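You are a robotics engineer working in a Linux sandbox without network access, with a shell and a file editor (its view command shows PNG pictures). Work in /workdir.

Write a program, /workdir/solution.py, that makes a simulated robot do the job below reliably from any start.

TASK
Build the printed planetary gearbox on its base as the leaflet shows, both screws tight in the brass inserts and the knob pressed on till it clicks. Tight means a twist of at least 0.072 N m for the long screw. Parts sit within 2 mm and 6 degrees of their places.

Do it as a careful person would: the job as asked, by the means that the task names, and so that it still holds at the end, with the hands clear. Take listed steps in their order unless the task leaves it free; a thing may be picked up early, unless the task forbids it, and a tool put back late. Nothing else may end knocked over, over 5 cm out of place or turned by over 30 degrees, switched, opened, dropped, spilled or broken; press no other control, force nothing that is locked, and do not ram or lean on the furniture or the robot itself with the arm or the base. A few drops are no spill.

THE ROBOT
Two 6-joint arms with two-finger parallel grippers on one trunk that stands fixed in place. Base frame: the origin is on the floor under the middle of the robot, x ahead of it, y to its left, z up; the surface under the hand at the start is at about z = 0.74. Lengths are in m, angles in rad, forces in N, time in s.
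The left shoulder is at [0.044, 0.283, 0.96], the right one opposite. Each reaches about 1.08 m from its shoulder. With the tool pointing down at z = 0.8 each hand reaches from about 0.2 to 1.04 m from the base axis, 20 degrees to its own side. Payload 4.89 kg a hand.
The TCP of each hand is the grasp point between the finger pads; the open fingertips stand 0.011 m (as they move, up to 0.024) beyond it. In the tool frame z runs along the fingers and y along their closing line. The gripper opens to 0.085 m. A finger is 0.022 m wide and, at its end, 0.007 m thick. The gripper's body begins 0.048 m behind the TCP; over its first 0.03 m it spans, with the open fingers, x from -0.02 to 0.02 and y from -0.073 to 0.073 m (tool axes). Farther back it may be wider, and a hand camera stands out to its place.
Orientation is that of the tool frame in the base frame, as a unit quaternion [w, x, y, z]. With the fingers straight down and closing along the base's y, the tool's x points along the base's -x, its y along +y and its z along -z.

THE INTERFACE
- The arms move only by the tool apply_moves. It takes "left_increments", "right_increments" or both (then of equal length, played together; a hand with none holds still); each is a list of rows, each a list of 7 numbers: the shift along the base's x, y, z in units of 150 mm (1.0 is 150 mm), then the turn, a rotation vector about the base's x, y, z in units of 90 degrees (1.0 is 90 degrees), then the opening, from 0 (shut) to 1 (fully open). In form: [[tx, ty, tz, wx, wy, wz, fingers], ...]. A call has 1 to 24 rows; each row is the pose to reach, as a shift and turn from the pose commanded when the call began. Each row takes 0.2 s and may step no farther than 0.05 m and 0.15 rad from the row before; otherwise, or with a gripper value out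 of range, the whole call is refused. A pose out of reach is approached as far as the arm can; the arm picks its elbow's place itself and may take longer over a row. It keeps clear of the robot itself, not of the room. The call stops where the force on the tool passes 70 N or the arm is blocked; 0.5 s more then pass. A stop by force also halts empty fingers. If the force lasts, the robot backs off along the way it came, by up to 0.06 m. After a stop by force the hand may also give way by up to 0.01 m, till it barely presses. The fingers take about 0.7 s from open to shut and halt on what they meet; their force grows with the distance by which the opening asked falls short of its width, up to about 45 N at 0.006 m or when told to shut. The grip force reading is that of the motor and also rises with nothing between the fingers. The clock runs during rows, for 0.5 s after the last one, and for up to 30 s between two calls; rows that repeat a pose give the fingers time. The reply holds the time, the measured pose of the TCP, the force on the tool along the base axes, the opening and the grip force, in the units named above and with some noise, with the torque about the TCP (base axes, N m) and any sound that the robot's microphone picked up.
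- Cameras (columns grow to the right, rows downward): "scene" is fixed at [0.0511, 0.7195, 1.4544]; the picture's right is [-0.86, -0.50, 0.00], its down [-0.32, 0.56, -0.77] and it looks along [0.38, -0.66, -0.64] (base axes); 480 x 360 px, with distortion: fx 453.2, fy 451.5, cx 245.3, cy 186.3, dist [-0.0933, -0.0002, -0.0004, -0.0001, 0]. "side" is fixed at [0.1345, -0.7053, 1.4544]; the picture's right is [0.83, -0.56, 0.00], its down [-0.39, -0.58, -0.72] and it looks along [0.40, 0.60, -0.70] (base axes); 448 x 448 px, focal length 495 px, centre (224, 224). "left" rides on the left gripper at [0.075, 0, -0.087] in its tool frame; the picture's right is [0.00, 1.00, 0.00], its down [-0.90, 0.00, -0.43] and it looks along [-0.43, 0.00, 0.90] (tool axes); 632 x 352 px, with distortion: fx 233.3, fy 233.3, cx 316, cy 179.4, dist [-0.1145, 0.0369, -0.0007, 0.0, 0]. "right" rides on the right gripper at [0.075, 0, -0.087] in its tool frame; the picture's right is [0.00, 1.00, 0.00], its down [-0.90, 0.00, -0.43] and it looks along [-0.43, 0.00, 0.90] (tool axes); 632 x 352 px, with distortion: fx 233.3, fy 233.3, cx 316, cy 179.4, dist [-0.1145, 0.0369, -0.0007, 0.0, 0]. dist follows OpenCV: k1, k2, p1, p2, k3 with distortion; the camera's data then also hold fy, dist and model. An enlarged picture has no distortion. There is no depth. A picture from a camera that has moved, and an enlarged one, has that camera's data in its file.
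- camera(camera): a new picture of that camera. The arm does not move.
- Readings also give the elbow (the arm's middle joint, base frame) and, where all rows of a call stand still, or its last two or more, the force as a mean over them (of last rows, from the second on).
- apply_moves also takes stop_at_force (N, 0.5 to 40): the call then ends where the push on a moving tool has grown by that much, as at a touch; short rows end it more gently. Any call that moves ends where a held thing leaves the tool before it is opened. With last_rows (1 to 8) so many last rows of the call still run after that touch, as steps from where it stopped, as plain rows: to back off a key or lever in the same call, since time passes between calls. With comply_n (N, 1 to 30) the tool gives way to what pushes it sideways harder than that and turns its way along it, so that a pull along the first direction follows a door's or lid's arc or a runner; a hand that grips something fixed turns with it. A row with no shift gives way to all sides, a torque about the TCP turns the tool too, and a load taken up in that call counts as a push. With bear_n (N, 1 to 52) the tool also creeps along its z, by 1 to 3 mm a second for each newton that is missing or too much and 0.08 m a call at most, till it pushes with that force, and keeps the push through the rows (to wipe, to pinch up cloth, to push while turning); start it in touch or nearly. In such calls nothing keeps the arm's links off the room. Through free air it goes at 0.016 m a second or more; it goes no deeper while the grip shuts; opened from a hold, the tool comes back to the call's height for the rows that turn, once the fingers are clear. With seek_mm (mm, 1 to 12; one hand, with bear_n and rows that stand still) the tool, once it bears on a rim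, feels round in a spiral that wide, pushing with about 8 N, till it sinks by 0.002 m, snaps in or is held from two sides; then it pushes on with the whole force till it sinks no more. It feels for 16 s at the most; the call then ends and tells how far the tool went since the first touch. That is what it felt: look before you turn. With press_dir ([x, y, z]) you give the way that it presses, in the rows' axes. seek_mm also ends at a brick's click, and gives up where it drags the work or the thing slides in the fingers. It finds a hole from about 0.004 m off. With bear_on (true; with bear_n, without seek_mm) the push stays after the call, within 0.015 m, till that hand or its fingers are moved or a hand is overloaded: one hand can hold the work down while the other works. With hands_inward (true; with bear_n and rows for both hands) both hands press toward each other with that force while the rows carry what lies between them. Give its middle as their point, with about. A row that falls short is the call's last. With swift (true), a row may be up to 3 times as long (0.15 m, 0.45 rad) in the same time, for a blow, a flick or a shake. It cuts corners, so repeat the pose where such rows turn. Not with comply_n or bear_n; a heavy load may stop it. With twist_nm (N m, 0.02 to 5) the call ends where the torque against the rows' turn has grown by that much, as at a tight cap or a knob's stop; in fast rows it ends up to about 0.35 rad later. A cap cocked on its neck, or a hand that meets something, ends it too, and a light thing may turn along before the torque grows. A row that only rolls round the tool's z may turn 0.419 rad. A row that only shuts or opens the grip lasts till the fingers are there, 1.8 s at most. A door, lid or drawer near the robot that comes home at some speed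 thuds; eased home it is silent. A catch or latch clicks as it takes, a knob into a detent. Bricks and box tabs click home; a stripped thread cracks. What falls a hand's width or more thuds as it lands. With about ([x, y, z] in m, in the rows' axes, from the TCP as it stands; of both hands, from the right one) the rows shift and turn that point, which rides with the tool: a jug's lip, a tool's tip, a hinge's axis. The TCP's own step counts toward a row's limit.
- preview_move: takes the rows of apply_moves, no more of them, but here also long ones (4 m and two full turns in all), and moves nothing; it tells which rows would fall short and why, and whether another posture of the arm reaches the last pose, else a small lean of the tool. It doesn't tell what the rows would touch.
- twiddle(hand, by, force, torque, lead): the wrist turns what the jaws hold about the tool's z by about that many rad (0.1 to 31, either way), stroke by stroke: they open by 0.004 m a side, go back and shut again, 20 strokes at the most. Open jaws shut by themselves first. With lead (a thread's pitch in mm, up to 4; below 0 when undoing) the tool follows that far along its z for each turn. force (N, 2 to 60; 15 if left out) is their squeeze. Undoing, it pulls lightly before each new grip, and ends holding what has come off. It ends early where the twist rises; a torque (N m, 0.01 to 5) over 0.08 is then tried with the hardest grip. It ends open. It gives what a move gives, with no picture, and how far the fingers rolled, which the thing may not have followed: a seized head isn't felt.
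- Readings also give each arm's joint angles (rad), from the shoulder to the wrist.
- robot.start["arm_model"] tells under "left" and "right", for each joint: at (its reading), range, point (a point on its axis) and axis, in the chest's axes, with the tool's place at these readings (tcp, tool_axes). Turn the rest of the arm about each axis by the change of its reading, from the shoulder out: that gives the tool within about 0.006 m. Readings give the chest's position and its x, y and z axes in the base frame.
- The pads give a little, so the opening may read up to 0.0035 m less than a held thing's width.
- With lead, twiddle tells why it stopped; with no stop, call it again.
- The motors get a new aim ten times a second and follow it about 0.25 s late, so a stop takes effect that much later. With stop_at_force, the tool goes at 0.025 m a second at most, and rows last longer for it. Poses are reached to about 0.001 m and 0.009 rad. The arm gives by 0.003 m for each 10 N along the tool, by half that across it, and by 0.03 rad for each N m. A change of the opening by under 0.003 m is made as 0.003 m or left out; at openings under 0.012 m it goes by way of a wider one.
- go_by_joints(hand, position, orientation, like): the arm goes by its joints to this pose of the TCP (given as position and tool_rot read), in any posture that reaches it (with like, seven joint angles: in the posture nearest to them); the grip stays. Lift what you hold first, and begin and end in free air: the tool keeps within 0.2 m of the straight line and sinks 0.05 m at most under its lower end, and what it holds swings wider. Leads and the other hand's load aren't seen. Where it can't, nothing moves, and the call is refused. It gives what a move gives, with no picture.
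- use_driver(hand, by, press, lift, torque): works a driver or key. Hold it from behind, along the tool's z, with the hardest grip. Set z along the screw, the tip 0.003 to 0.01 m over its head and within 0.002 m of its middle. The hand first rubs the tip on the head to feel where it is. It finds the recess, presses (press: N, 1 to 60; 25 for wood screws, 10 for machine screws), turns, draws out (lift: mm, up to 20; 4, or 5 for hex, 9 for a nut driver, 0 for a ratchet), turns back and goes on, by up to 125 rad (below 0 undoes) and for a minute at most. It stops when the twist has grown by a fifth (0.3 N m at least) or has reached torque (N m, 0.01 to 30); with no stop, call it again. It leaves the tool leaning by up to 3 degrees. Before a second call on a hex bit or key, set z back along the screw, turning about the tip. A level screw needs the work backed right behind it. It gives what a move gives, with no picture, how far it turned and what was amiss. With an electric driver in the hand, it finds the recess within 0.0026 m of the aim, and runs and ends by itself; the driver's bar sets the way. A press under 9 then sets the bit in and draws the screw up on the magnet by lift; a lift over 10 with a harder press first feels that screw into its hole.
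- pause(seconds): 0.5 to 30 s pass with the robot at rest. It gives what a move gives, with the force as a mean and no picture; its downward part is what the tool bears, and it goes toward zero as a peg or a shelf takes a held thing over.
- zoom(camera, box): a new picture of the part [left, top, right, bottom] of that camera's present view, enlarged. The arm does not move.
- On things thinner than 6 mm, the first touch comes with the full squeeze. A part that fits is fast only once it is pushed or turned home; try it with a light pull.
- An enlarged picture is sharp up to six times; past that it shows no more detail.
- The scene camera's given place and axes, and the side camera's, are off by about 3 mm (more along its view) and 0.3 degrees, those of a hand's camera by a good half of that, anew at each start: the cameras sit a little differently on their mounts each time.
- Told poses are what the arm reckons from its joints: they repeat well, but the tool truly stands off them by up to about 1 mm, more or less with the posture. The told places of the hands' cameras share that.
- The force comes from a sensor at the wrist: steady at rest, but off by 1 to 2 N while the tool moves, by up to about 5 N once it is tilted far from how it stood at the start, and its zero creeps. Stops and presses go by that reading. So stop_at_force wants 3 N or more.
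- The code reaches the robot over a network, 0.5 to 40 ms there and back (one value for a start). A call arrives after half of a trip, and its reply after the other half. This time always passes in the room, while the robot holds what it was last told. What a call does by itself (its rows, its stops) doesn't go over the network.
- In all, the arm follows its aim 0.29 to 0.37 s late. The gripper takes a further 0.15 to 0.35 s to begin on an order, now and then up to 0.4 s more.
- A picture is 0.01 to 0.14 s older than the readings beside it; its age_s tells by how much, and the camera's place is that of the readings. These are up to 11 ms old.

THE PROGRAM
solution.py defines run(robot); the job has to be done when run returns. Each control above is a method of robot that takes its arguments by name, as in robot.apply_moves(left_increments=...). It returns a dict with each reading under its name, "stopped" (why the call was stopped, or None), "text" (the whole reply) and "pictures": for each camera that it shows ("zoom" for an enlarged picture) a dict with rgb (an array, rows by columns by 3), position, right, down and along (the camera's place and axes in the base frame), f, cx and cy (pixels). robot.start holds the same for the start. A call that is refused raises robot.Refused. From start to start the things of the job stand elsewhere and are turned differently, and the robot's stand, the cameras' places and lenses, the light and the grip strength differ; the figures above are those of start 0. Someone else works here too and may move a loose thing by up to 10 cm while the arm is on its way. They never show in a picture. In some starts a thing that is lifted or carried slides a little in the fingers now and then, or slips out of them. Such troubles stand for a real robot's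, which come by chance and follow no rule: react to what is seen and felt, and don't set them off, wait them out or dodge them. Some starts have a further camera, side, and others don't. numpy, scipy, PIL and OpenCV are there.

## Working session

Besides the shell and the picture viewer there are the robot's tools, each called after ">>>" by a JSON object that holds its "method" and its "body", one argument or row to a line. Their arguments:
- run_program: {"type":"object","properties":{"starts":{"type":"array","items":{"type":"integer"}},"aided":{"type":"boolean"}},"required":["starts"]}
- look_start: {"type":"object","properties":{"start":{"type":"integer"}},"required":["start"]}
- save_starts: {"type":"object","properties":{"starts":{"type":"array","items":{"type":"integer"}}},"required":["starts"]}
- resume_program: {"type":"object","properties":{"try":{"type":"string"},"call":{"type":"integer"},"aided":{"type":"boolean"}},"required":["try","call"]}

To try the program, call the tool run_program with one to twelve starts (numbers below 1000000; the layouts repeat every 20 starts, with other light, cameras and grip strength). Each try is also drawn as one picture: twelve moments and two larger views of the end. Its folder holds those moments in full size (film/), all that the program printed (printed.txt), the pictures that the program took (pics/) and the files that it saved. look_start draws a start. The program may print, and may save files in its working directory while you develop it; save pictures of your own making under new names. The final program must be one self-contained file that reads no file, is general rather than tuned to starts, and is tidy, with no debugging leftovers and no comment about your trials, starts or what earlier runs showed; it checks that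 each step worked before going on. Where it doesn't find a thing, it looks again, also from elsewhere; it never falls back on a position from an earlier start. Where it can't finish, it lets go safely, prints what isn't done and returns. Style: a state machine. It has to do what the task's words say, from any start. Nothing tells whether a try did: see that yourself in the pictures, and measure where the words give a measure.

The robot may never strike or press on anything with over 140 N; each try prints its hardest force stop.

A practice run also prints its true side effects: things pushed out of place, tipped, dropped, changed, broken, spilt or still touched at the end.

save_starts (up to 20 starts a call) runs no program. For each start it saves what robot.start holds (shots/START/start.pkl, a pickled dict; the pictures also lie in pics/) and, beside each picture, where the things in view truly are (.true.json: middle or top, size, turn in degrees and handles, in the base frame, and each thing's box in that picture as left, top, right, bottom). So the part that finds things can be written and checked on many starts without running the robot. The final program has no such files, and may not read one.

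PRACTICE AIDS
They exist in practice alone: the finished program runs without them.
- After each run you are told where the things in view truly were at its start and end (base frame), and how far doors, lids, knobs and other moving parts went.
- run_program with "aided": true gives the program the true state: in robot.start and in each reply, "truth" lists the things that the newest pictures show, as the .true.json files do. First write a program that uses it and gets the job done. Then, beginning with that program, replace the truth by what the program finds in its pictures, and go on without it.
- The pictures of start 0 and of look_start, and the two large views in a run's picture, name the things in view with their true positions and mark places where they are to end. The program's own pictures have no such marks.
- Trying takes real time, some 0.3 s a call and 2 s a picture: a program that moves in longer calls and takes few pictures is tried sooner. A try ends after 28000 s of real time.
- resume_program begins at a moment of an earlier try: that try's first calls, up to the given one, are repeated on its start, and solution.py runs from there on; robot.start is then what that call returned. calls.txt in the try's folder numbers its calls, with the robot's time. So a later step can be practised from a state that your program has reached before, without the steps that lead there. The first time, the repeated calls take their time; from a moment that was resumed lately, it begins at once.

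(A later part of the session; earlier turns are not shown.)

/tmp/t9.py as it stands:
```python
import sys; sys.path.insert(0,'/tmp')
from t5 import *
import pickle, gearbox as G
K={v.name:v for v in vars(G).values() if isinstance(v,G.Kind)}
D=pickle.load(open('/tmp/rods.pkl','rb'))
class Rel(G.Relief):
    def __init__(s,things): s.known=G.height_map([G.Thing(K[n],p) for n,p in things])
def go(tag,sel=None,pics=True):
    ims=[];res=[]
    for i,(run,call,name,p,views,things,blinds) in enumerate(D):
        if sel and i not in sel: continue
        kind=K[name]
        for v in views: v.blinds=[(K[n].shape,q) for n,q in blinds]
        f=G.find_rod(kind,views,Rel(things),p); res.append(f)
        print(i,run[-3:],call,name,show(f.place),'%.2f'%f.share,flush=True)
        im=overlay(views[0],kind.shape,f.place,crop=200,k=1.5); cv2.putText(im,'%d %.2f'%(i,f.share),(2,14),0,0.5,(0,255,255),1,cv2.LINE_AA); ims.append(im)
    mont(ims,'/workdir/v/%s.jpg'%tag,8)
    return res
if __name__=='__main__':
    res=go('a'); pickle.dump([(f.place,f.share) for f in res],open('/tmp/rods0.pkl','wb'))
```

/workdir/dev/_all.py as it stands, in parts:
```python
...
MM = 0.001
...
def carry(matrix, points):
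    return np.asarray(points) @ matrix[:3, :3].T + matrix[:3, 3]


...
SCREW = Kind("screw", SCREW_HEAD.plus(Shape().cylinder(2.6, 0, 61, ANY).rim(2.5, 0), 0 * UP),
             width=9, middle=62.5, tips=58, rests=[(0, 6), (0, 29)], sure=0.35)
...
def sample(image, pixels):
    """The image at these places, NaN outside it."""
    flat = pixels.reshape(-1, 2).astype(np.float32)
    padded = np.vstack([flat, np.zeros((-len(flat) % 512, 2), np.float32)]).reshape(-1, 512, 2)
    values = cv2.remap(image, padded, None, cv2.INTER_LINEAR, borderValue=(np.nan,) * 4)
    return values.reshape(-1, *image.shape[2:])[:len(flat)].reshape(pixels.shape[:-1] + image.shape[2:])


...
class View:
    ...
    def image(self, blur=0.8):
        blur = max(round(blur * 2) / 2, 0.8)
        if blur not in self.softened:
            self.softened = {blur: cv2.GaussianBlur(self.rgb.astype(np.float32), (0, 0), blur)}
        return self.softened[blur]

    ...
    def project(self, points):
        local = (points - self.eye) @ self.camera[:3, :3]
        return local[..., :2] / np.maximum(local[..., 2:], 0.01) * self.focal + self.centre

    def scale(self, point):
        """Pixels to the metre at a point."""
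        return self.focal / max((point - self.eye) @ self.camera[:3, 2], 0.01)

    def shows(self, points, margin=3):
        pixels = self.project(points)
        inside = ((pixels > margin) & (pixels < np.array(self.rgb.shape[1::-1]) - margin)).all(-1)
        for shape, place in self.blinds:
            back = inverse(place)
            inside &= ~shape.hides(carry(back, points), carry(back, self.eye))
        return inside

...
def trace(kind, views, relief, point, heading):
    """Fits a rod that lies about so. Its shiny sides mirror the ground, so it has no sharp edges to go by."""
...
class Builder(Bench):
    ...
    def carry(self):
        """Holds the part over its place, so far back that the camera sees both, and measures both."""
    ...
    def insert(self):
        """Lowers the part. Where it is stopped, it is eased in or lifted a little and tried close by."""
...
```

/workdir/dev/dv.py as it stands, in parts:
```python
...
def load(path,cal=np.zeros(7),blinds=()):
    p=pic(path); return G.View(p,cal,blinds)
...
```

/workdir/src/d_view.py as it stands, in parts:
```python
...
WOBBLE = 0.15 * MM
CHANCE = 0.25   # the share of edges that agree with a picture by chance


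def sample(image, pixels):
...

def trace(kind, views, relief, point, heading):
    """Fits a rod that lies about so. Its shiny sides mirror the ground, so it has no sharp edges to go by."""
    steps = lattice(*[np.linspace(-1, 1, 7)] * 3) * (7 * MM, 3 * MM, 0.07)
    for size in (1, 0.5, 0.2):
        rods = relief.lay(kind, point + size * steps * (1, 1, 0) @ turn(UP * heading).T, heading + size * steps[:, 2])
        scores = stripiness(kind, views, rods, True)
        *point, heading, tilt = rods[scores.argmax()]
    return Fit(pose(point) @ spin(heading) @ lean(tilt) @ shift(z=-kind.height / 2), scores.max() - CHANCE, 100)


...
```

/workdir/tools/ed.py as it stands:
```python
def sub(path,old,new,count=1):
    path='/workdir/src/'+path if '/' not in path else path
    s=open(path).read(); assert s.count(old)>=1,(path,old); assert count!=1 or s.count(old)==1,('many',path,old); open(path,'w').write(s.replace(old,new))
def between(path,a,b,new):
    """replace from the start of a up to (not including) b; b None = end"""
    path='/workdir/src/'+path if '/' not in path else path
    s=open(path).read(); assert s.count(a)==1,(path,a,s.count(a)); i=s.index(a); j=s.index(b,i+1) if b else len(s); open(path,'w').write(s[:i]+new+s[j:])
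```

View /workdir/v/a.jpg

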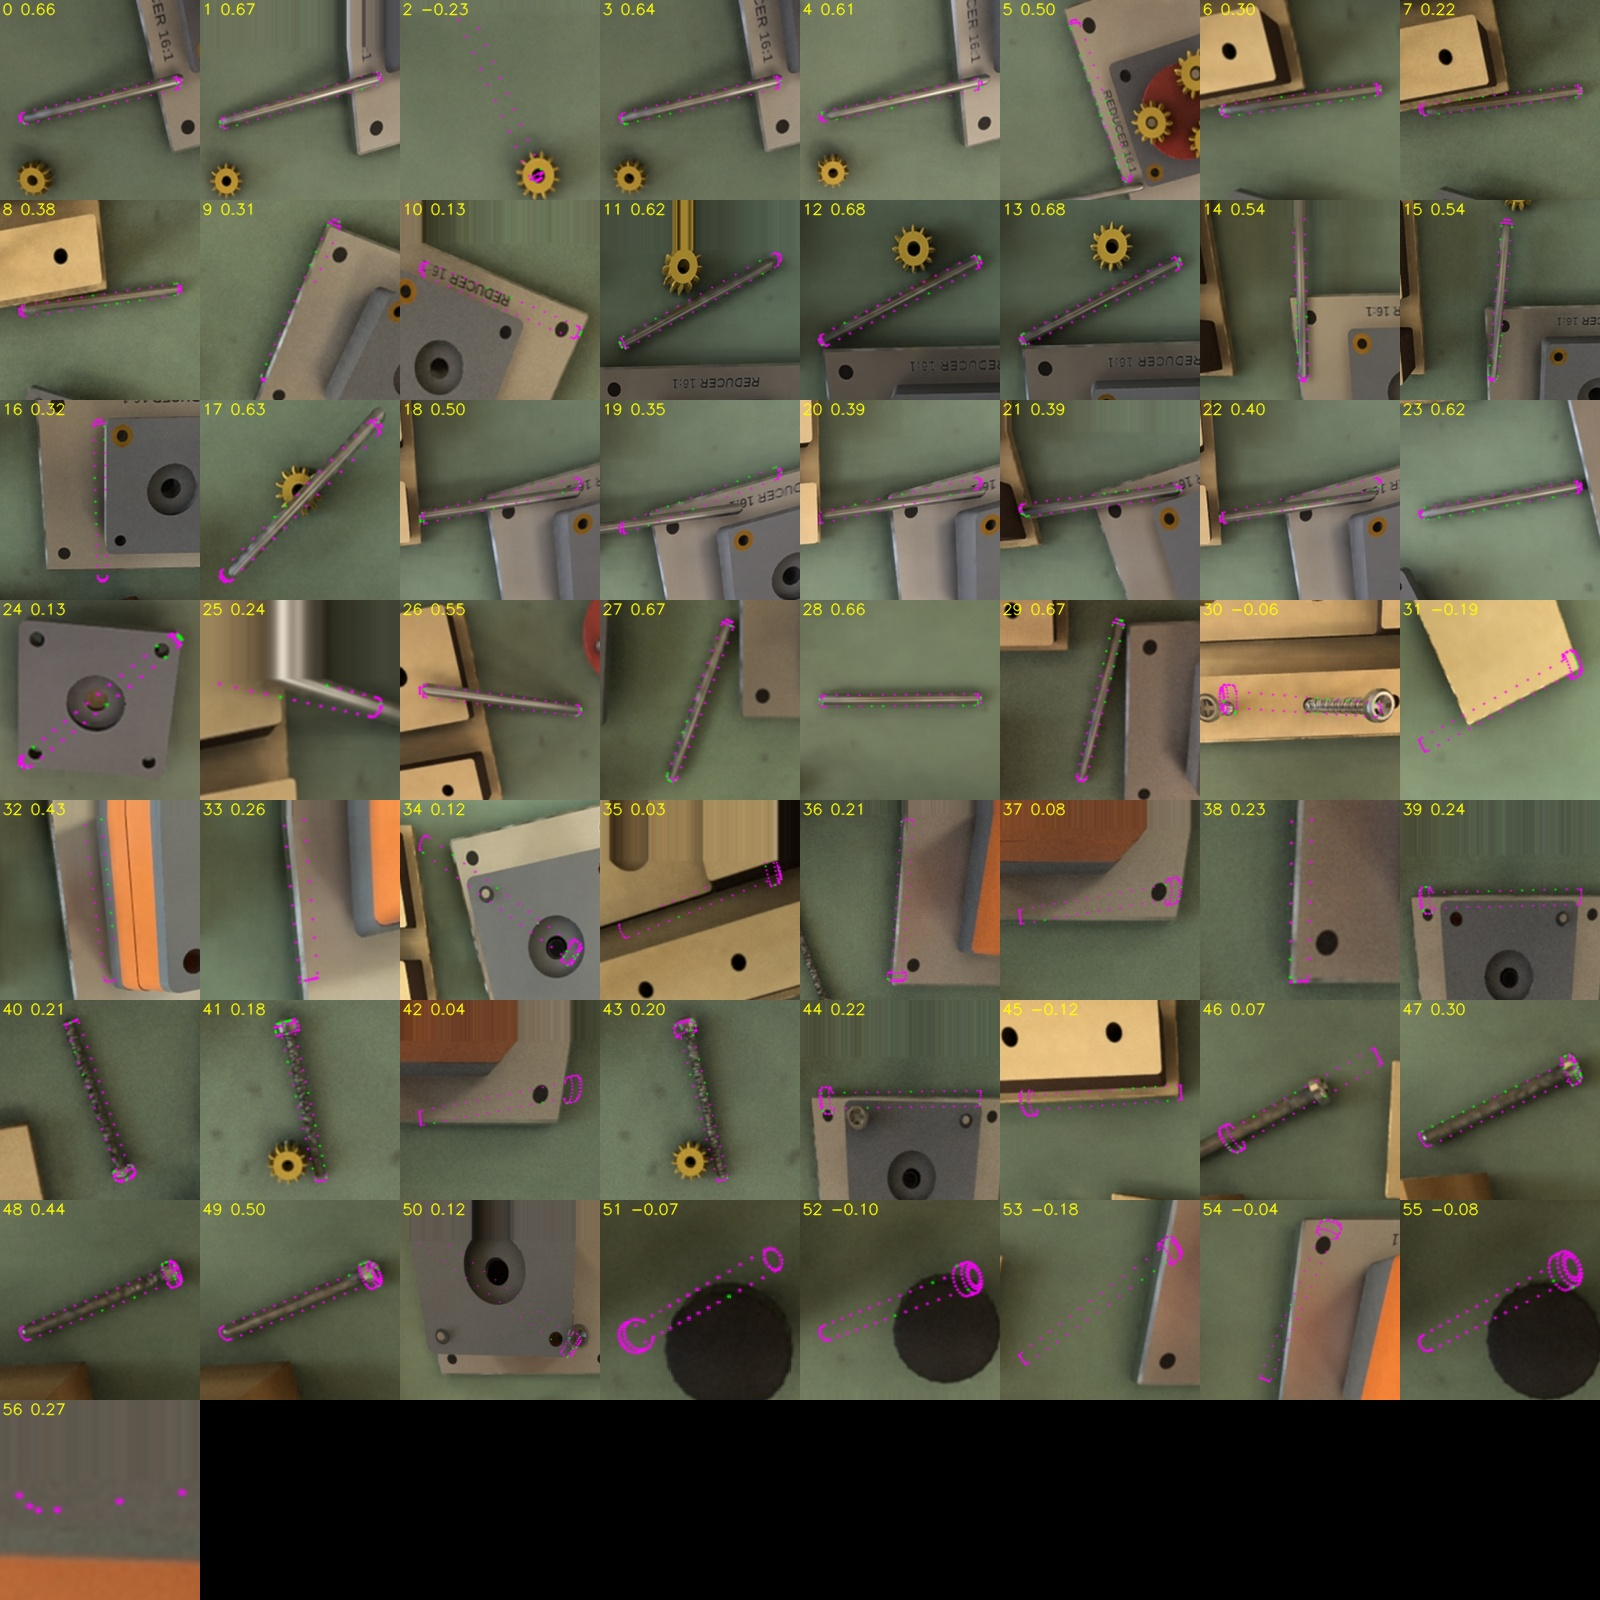

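```bash
cd /workdir; cat > /tmp/t10.py <<'E'
import sys; sys.path.insert(0,'/tmp')
from t9 import *
R=pickle.load(open('/tmp/rods0.pkl','rb'))
TRUE=[0,1,3,4,6,7,8,11,12,13,14,15,17,18,21,23,26,27,28,29,40,41,43,47,48,49]
FALSE=[5,9,10,16,24,32,33,34,35,36,37,38,39,42,44,50,56]
def make(wc,wl,half_w,side,blur,scale,alike=0):
    def stripiness(kind, views, rods, are_alike=False):
        half = kind.height / 2 / MM
        probes = [(along, 0, 0, 1, 1) for along in np.linspace(1.5 - half, half - 1.5, 20)]
        probes += [(s * (half + beyond), 0, 0, 1, -1) for s in (-1, 1) for beyond in (1.5, 4, 7)]
        probes += [(half - 2, s * 3.6, 1, 0, 1.5) for s in (-1, 1) if kind is SCREW]
        probes, (heading, tilt) = np.array(probes), rods[:, 3:].T
        axes = np.array([[np.cos(heading) * np.sin(tilt), np.sin(heading) * np.sin(tilt), np.cos(tilt)],
                         [-np.sin(heading), np.cos(heading), 0 * tilt]]).transpose(2, 0, 1)
        points = np.array([rods[:, None, :3] + (probes[:, :2] + s * probes[:, 2:4]) * MM @ axes for s in (0,-half_w,half_w, -side, side)])
        scores = full = 0
        for view in views:
            weights = probes[:, 4] * (view.shows(points[0, len(rods) // 2]) if are_alike else 1)
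            raw = sample(view.image(blur * MM * view.scale(rods[0, :3])), view.project(points))
            middle=raw[0]; level = middle.mean(-1) + 15
            tones=np.log(raw+10)@np.array([[wl/3,wc,0],[wl/3,-wc,-wc/2],[wl/3,0,wc/2]])
            m,l,r,a,b=tones
            dot=lambda x:((x-a)*(x-b)).sum(-1)
            ridge=np.sqrt(np.maximum(np.minimum(np.minimum(dot(l),dot(r)),dot(m))-alike*((a-b)**2).sum(-1),0))
            tinge = np.maximum(middle @ (-0.5, 1, -0.5) / 0.11, middle @ (1, 0, -1) / 0.55) / level
            marks = np.nan_to_num(np.tanh(ridge / scale) * np.clip(2 - 2 * tinge, 0, 1))
            scores, full = scores + marks @ weights, full + np.maximum(weights, 0).sum()
        return scores / max(full, 13 * len(views))
    return stripiness
rels={}
def ev(i):
    run,call,name,p,views,things,blinds=D[i]; kind=K[name]
    for v in views: v.blinds=[(K[n].shape,q) for n,q in blinds]
    if i not in rels: rels[i]=Rel(things)
    pl=R[i][0]; c=carry(pl,UP*kind.height/2)
    return G.trace(kind,views,rels[i],c,np.arctan2(pl[1,2],pl[0,2])).share
if __name__=='__main__':
  for a in eval(sys.argv[1]):
    G.stripiness=make(*a)
    t=[ev(i) for i in TRUE]; f=[ev(i) for i in FALSE]
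    print(a); print('  T',' '.join('%d:%.2f'%x for x in zip(TRUE,t))); print('  F',' '.join('%d:%.2f'%x for x in zip(FALSE,f)),flush=True)
E
(python3 /tmp/t10.py "[(2,1,0,3.5,0.7,0.15),(2,1,1,4,0.5,0.15),(3,0.5,1,4,0.5,0.15)]" > /tmp/oa.txt &  python3 /tmp/t10.py "[(2,1,0,4,0.7,0.15,0.1),(3,0.3,0.8,4.5,0.6,0.15),(2,1,0.8,4.5,0.6,0.15,0.05)]" > /tmp/ob.txt; wait); cat /tmp/oa.txt /tmp/ob.txt
```

```text
(2, 1, 0, 3.5, 0.7, 0.15)
  T 0:0.70 1:0.70 3:0.69 4:0.66 6:0.40 7:0.29 8:0.43 11:0.70 12:0.74 13:0.74 14:0.63 15:0.56 17:0.66 18:0.54 21:0.44 23:0.73 26:0.68 27:0.73 28:0.74 29:0.70 40:0.49 41:0.52 43:0.52 47:0.56 48:0.58 49:0.60
  F 5:0.50 9:0.29 10:0.13 16:0.32 24:0.14 32:0.51 33:0.32 34:0.13 35:0.02 36:0.04 37:0.23 38:0.13 39:0.28 42:0.12 44:0.27 50:0.14 56:0.29
(2, 1, 1, 4, 0.5, 0.15)
  T 0:0.61 1:0.65 3:0.59 4:0.57 6:0.17 7:0.27 8:0.28 11:0.60 12:0.69 13:0.71 14:0.52 15:0.45 17:0.62 18:0.37 21:0.27 23:0.71 26:0.57 27:0.71 28:0.69 29:0.65 40:0.46 41:0.43 43:0.40 47:0.45 48:0.51 49:0.55
  F 5:0.54 9:-0.01 10:0.05 16:0.26 24:0.10 32:0.47 33:0.20 34:0.11 35:-0.00 36:-0.04 37:0.19 38:-0.08 39:0.05 42:0.11 44:0.14 50:0.08 56:0.18
(3, 0.5, 1, 4, 0.5, 0.15)
  T 0:0.63 1:0.65 3:0.62 4:0.61 6:0.24 7:0.23 8:0.34 11:0.70 12:0.74 13:0.73 14:0.45 15:0.37 17:0.58 18:0.31 21:0.31 23:0.73 26:0.68 27:0.73 28:0.73 29:0.67 40:0.59 41:0.54 43:0.55 47:0.57 48:0.56 49:0.59
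  F 5:0.32 9:-0.05 10:0.00 16:-0.03 24:0.05 32:0.38 33:0.04 34:0.03 35:-0.05 36:-0.10 37:0.02 38:-0.16 39:0.01 42:-0.10 44:0.05 50:0.05 56:0.15
(2, 1, 0, 4, 0.7, 0.15, 0.1)
  T 0:0.72 1:0.72 3:0.70 4:0.70 6:0.35 7:0.26 8:0.39 11:0.70 12:0.74 13:0.74 14:0.63 15:0.55 17:0.65 18:0.48 21:0.44 23:0.73 26:0.67 27:0.73 28:0.74 29:0.69 40:0.48 41:0.48 43:0.45 47:0.55 48:0.58 49:0.60
  F 5:0.45 9:0.15 10:0.13 16:0.29 24:0.16 32:0.49 33:0.11 34:0.13 35:0.01 36:-0.06 37:0.11 38:-0.05 39:0.24 42:-0.00 44:0.19 50:0.14 56:0.25
(3, 0.3, 0.8, 4.5, 0.6, 0.15)
  T 0:0.65 1:0.67 3:0.64 4:0.64 6:0.26 7:0.27 8:0.36 11:0.69 12:0.74 13:0.72 14:0.42 15:0.33 17:0.58 18:0.29 21:0.31 23:0.73 26:0.69 27:0.73 28:0.73 29:0.66 40:0.61 41:0.54 43:0.55 47:0.59 48:0.58 49:0.60
  F 5:0.22 9:-0.04 10:0.00 16:-0.05 24:0.04 32:0.46 33:0.04 34:-0.00 35:-0.08 36:-0.12 37:-0.01 38:-0.12 39:0.04 42:-0.06 44:0.06 50:0.01 56:0.15
(2, 1, 0.8, 4.5, 0.6, 0.15, 0.05)
  T 0:0.64 1:0.65 3:0.63 4:0.63 6:0.20 7:0.28 8:0.34 11:0.63 12:0.69 13:0.71 14:0.53 15:0.46 17:0.61 18:0.32 21:0.31 23:0.71 26:0.58 27:0.71 28:0.71 29:0.64 40:0.50 41:0.41 43:0.40 47:0.52 48:0.54 49:0.56
  F 5:0.51 9:-0.04 10:0.09 16:0.26 24:0.13 32:0.52 33:0.16 34:0.11 35:0.01 36:-0.06 37:0.18 38:-0.10 39:0.04 42:0.03 44:0.11 50:0.08 56:0.17
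```

```bash
cd /workdir; python3 - <<'E'
import sys; sys.path.insert(0,'tools')
from ed import *
between('src/d_view.py','def stripiness(kind','def trace(kind','''def stripiness(kind, views, rods, are_alike=False):
    """How clearly lying rods (rows of centre, heading, tilt) show as grey stripes that end where they do.

    If the rods lie much alike, the stretches that are hidden on the middle one do not count.
    """
    half = kind.height / 2 / MM
    probes = [(along, 0, 0, 1, 1) for along in np.linspace(1.5 - half, half - 1.5, 20)]
    probes += [(side * (half + beyond), 0, 0, 1, -1) for side in (-1, 1) for beyond in (1.5, 4, 7)]
    probes += [(half - 2, side * 3.6, 1, 0, 1.5) for side in (-1, 1) if kind is SCREW]
    probes, (heading, tilt) = np.array(probes), rods[:, 3:].T
    axes = np.array([[np.cos(heading) * np.sin(tilt), np.sin(heading) * np.sin(tilt), np.cos(tilt)],
                     [-np.sin(heading), np.cos(heading), 0 * tilt]]).transpose(2, 0, 1)
    points = np.array([rods[:, None, :3] + (probes[:, :2] + aside * probes[:, 2:4]) * MM @ axes
                       for aside in (0, -0.8, 0.8, -4, 4)])
    scores = full = 0
    for view in views:
        weights = probes[:, 4] * (view.shows(points[0, len(rods) // 2]) if are_alike else 1)
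        colours = sample(view.image(0.55 * MM * view.scale(rods[0, :3])), view.project(points))
        tones, middle = np.log(colours + 10) @ HUES, colours[0]
        ridge = np.sqrt(np.maximum(((tones[:3] - tones[3]) * (tones[:3] - tones[4])).sum(-1).min(0), 0))
        tinge = np.maximum(middle @ (-0.5, 1, -0.5) / 0.11, middle @ (1, 0, -1) / 0.55) / (middle.mean(-1) + 15)
        marks = np.nan_to_num(np.tanh(ridge / 0.15) * np.clip(2 - 2 * tinge, 0, 1))
        scores, full = scores + marks @ weights, full + np.maximum(weights, 0).sum()
    return scores / max(full, 13 * len(views))


''')
sub('src/d_view.py','''CHANCE = 0.25   # the share of edges that agree with a picture by chance
''','''CHANCE = 0.25   # the share of edges that agree with a picture by chance
HUES = np.array([[0.22, 3, 0], [0.22, -3, -1.5], [0.22, 0, 1.5]])   # weighs hue above brightness, which shadows change
''')
E
cat tools/ed.py; head -12 dev/dv.py; time python3 /tmp/t9.py > /tmp/o9.txt
```

```text
def sub(path,old,new,count=1):
    path='/workdir/src/'+path if '/' not in path else path
    s=open(path).read(); assert s.count(old)>=1,(path,old); assert count!=1 or s.count(old)==1,('many',path,old); open(path,'w').write(s.replace(old,new))
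def between(path,a,b,new):
    """replace from the start of a up to (not including) b; b None = end"""
    path='/workdir/src/'+path if '/' not in path else path
    s=open(path).read(); assert s.count(a)==1,(path,a,s.count(a)); i=s.index(a); j=s.index(b,i+1) if b else len(s); open(path,'w').write(s[:i]+new+s[j:])
"""dev helpers: load source pieces, saved pictures, overlays"""
import sys, json, glob, os, pickle, types
import numpy as np, cv2
np.set_printoptions(precision=4,suppress=True,linewidth=200)
sys.path.insert(0,'/workdir/tools')
from mont import mont
def source(): return ''.join(open(f).read() for f in sorted(glob.glob(os.environ.get('SRC','/workdir/src')+'/*.py')))
def module():
    m=types.ModuleType('gearbox'); sys.modules['gearbox']=m
    open('/workdir/dev/_all.py','w').write(source()) if os.access('/workdir/dev',os.W_OK) and os.getcwd().startswith('/workdir') and 'runs' not in os.getcwd() else None
    exec(compile(source(),'/workdir/dev/_all.py','exec'),m.__dict__); return m
G=module()
real	1m53.326s
user	1m42.927s
sys	0m15.980s
```

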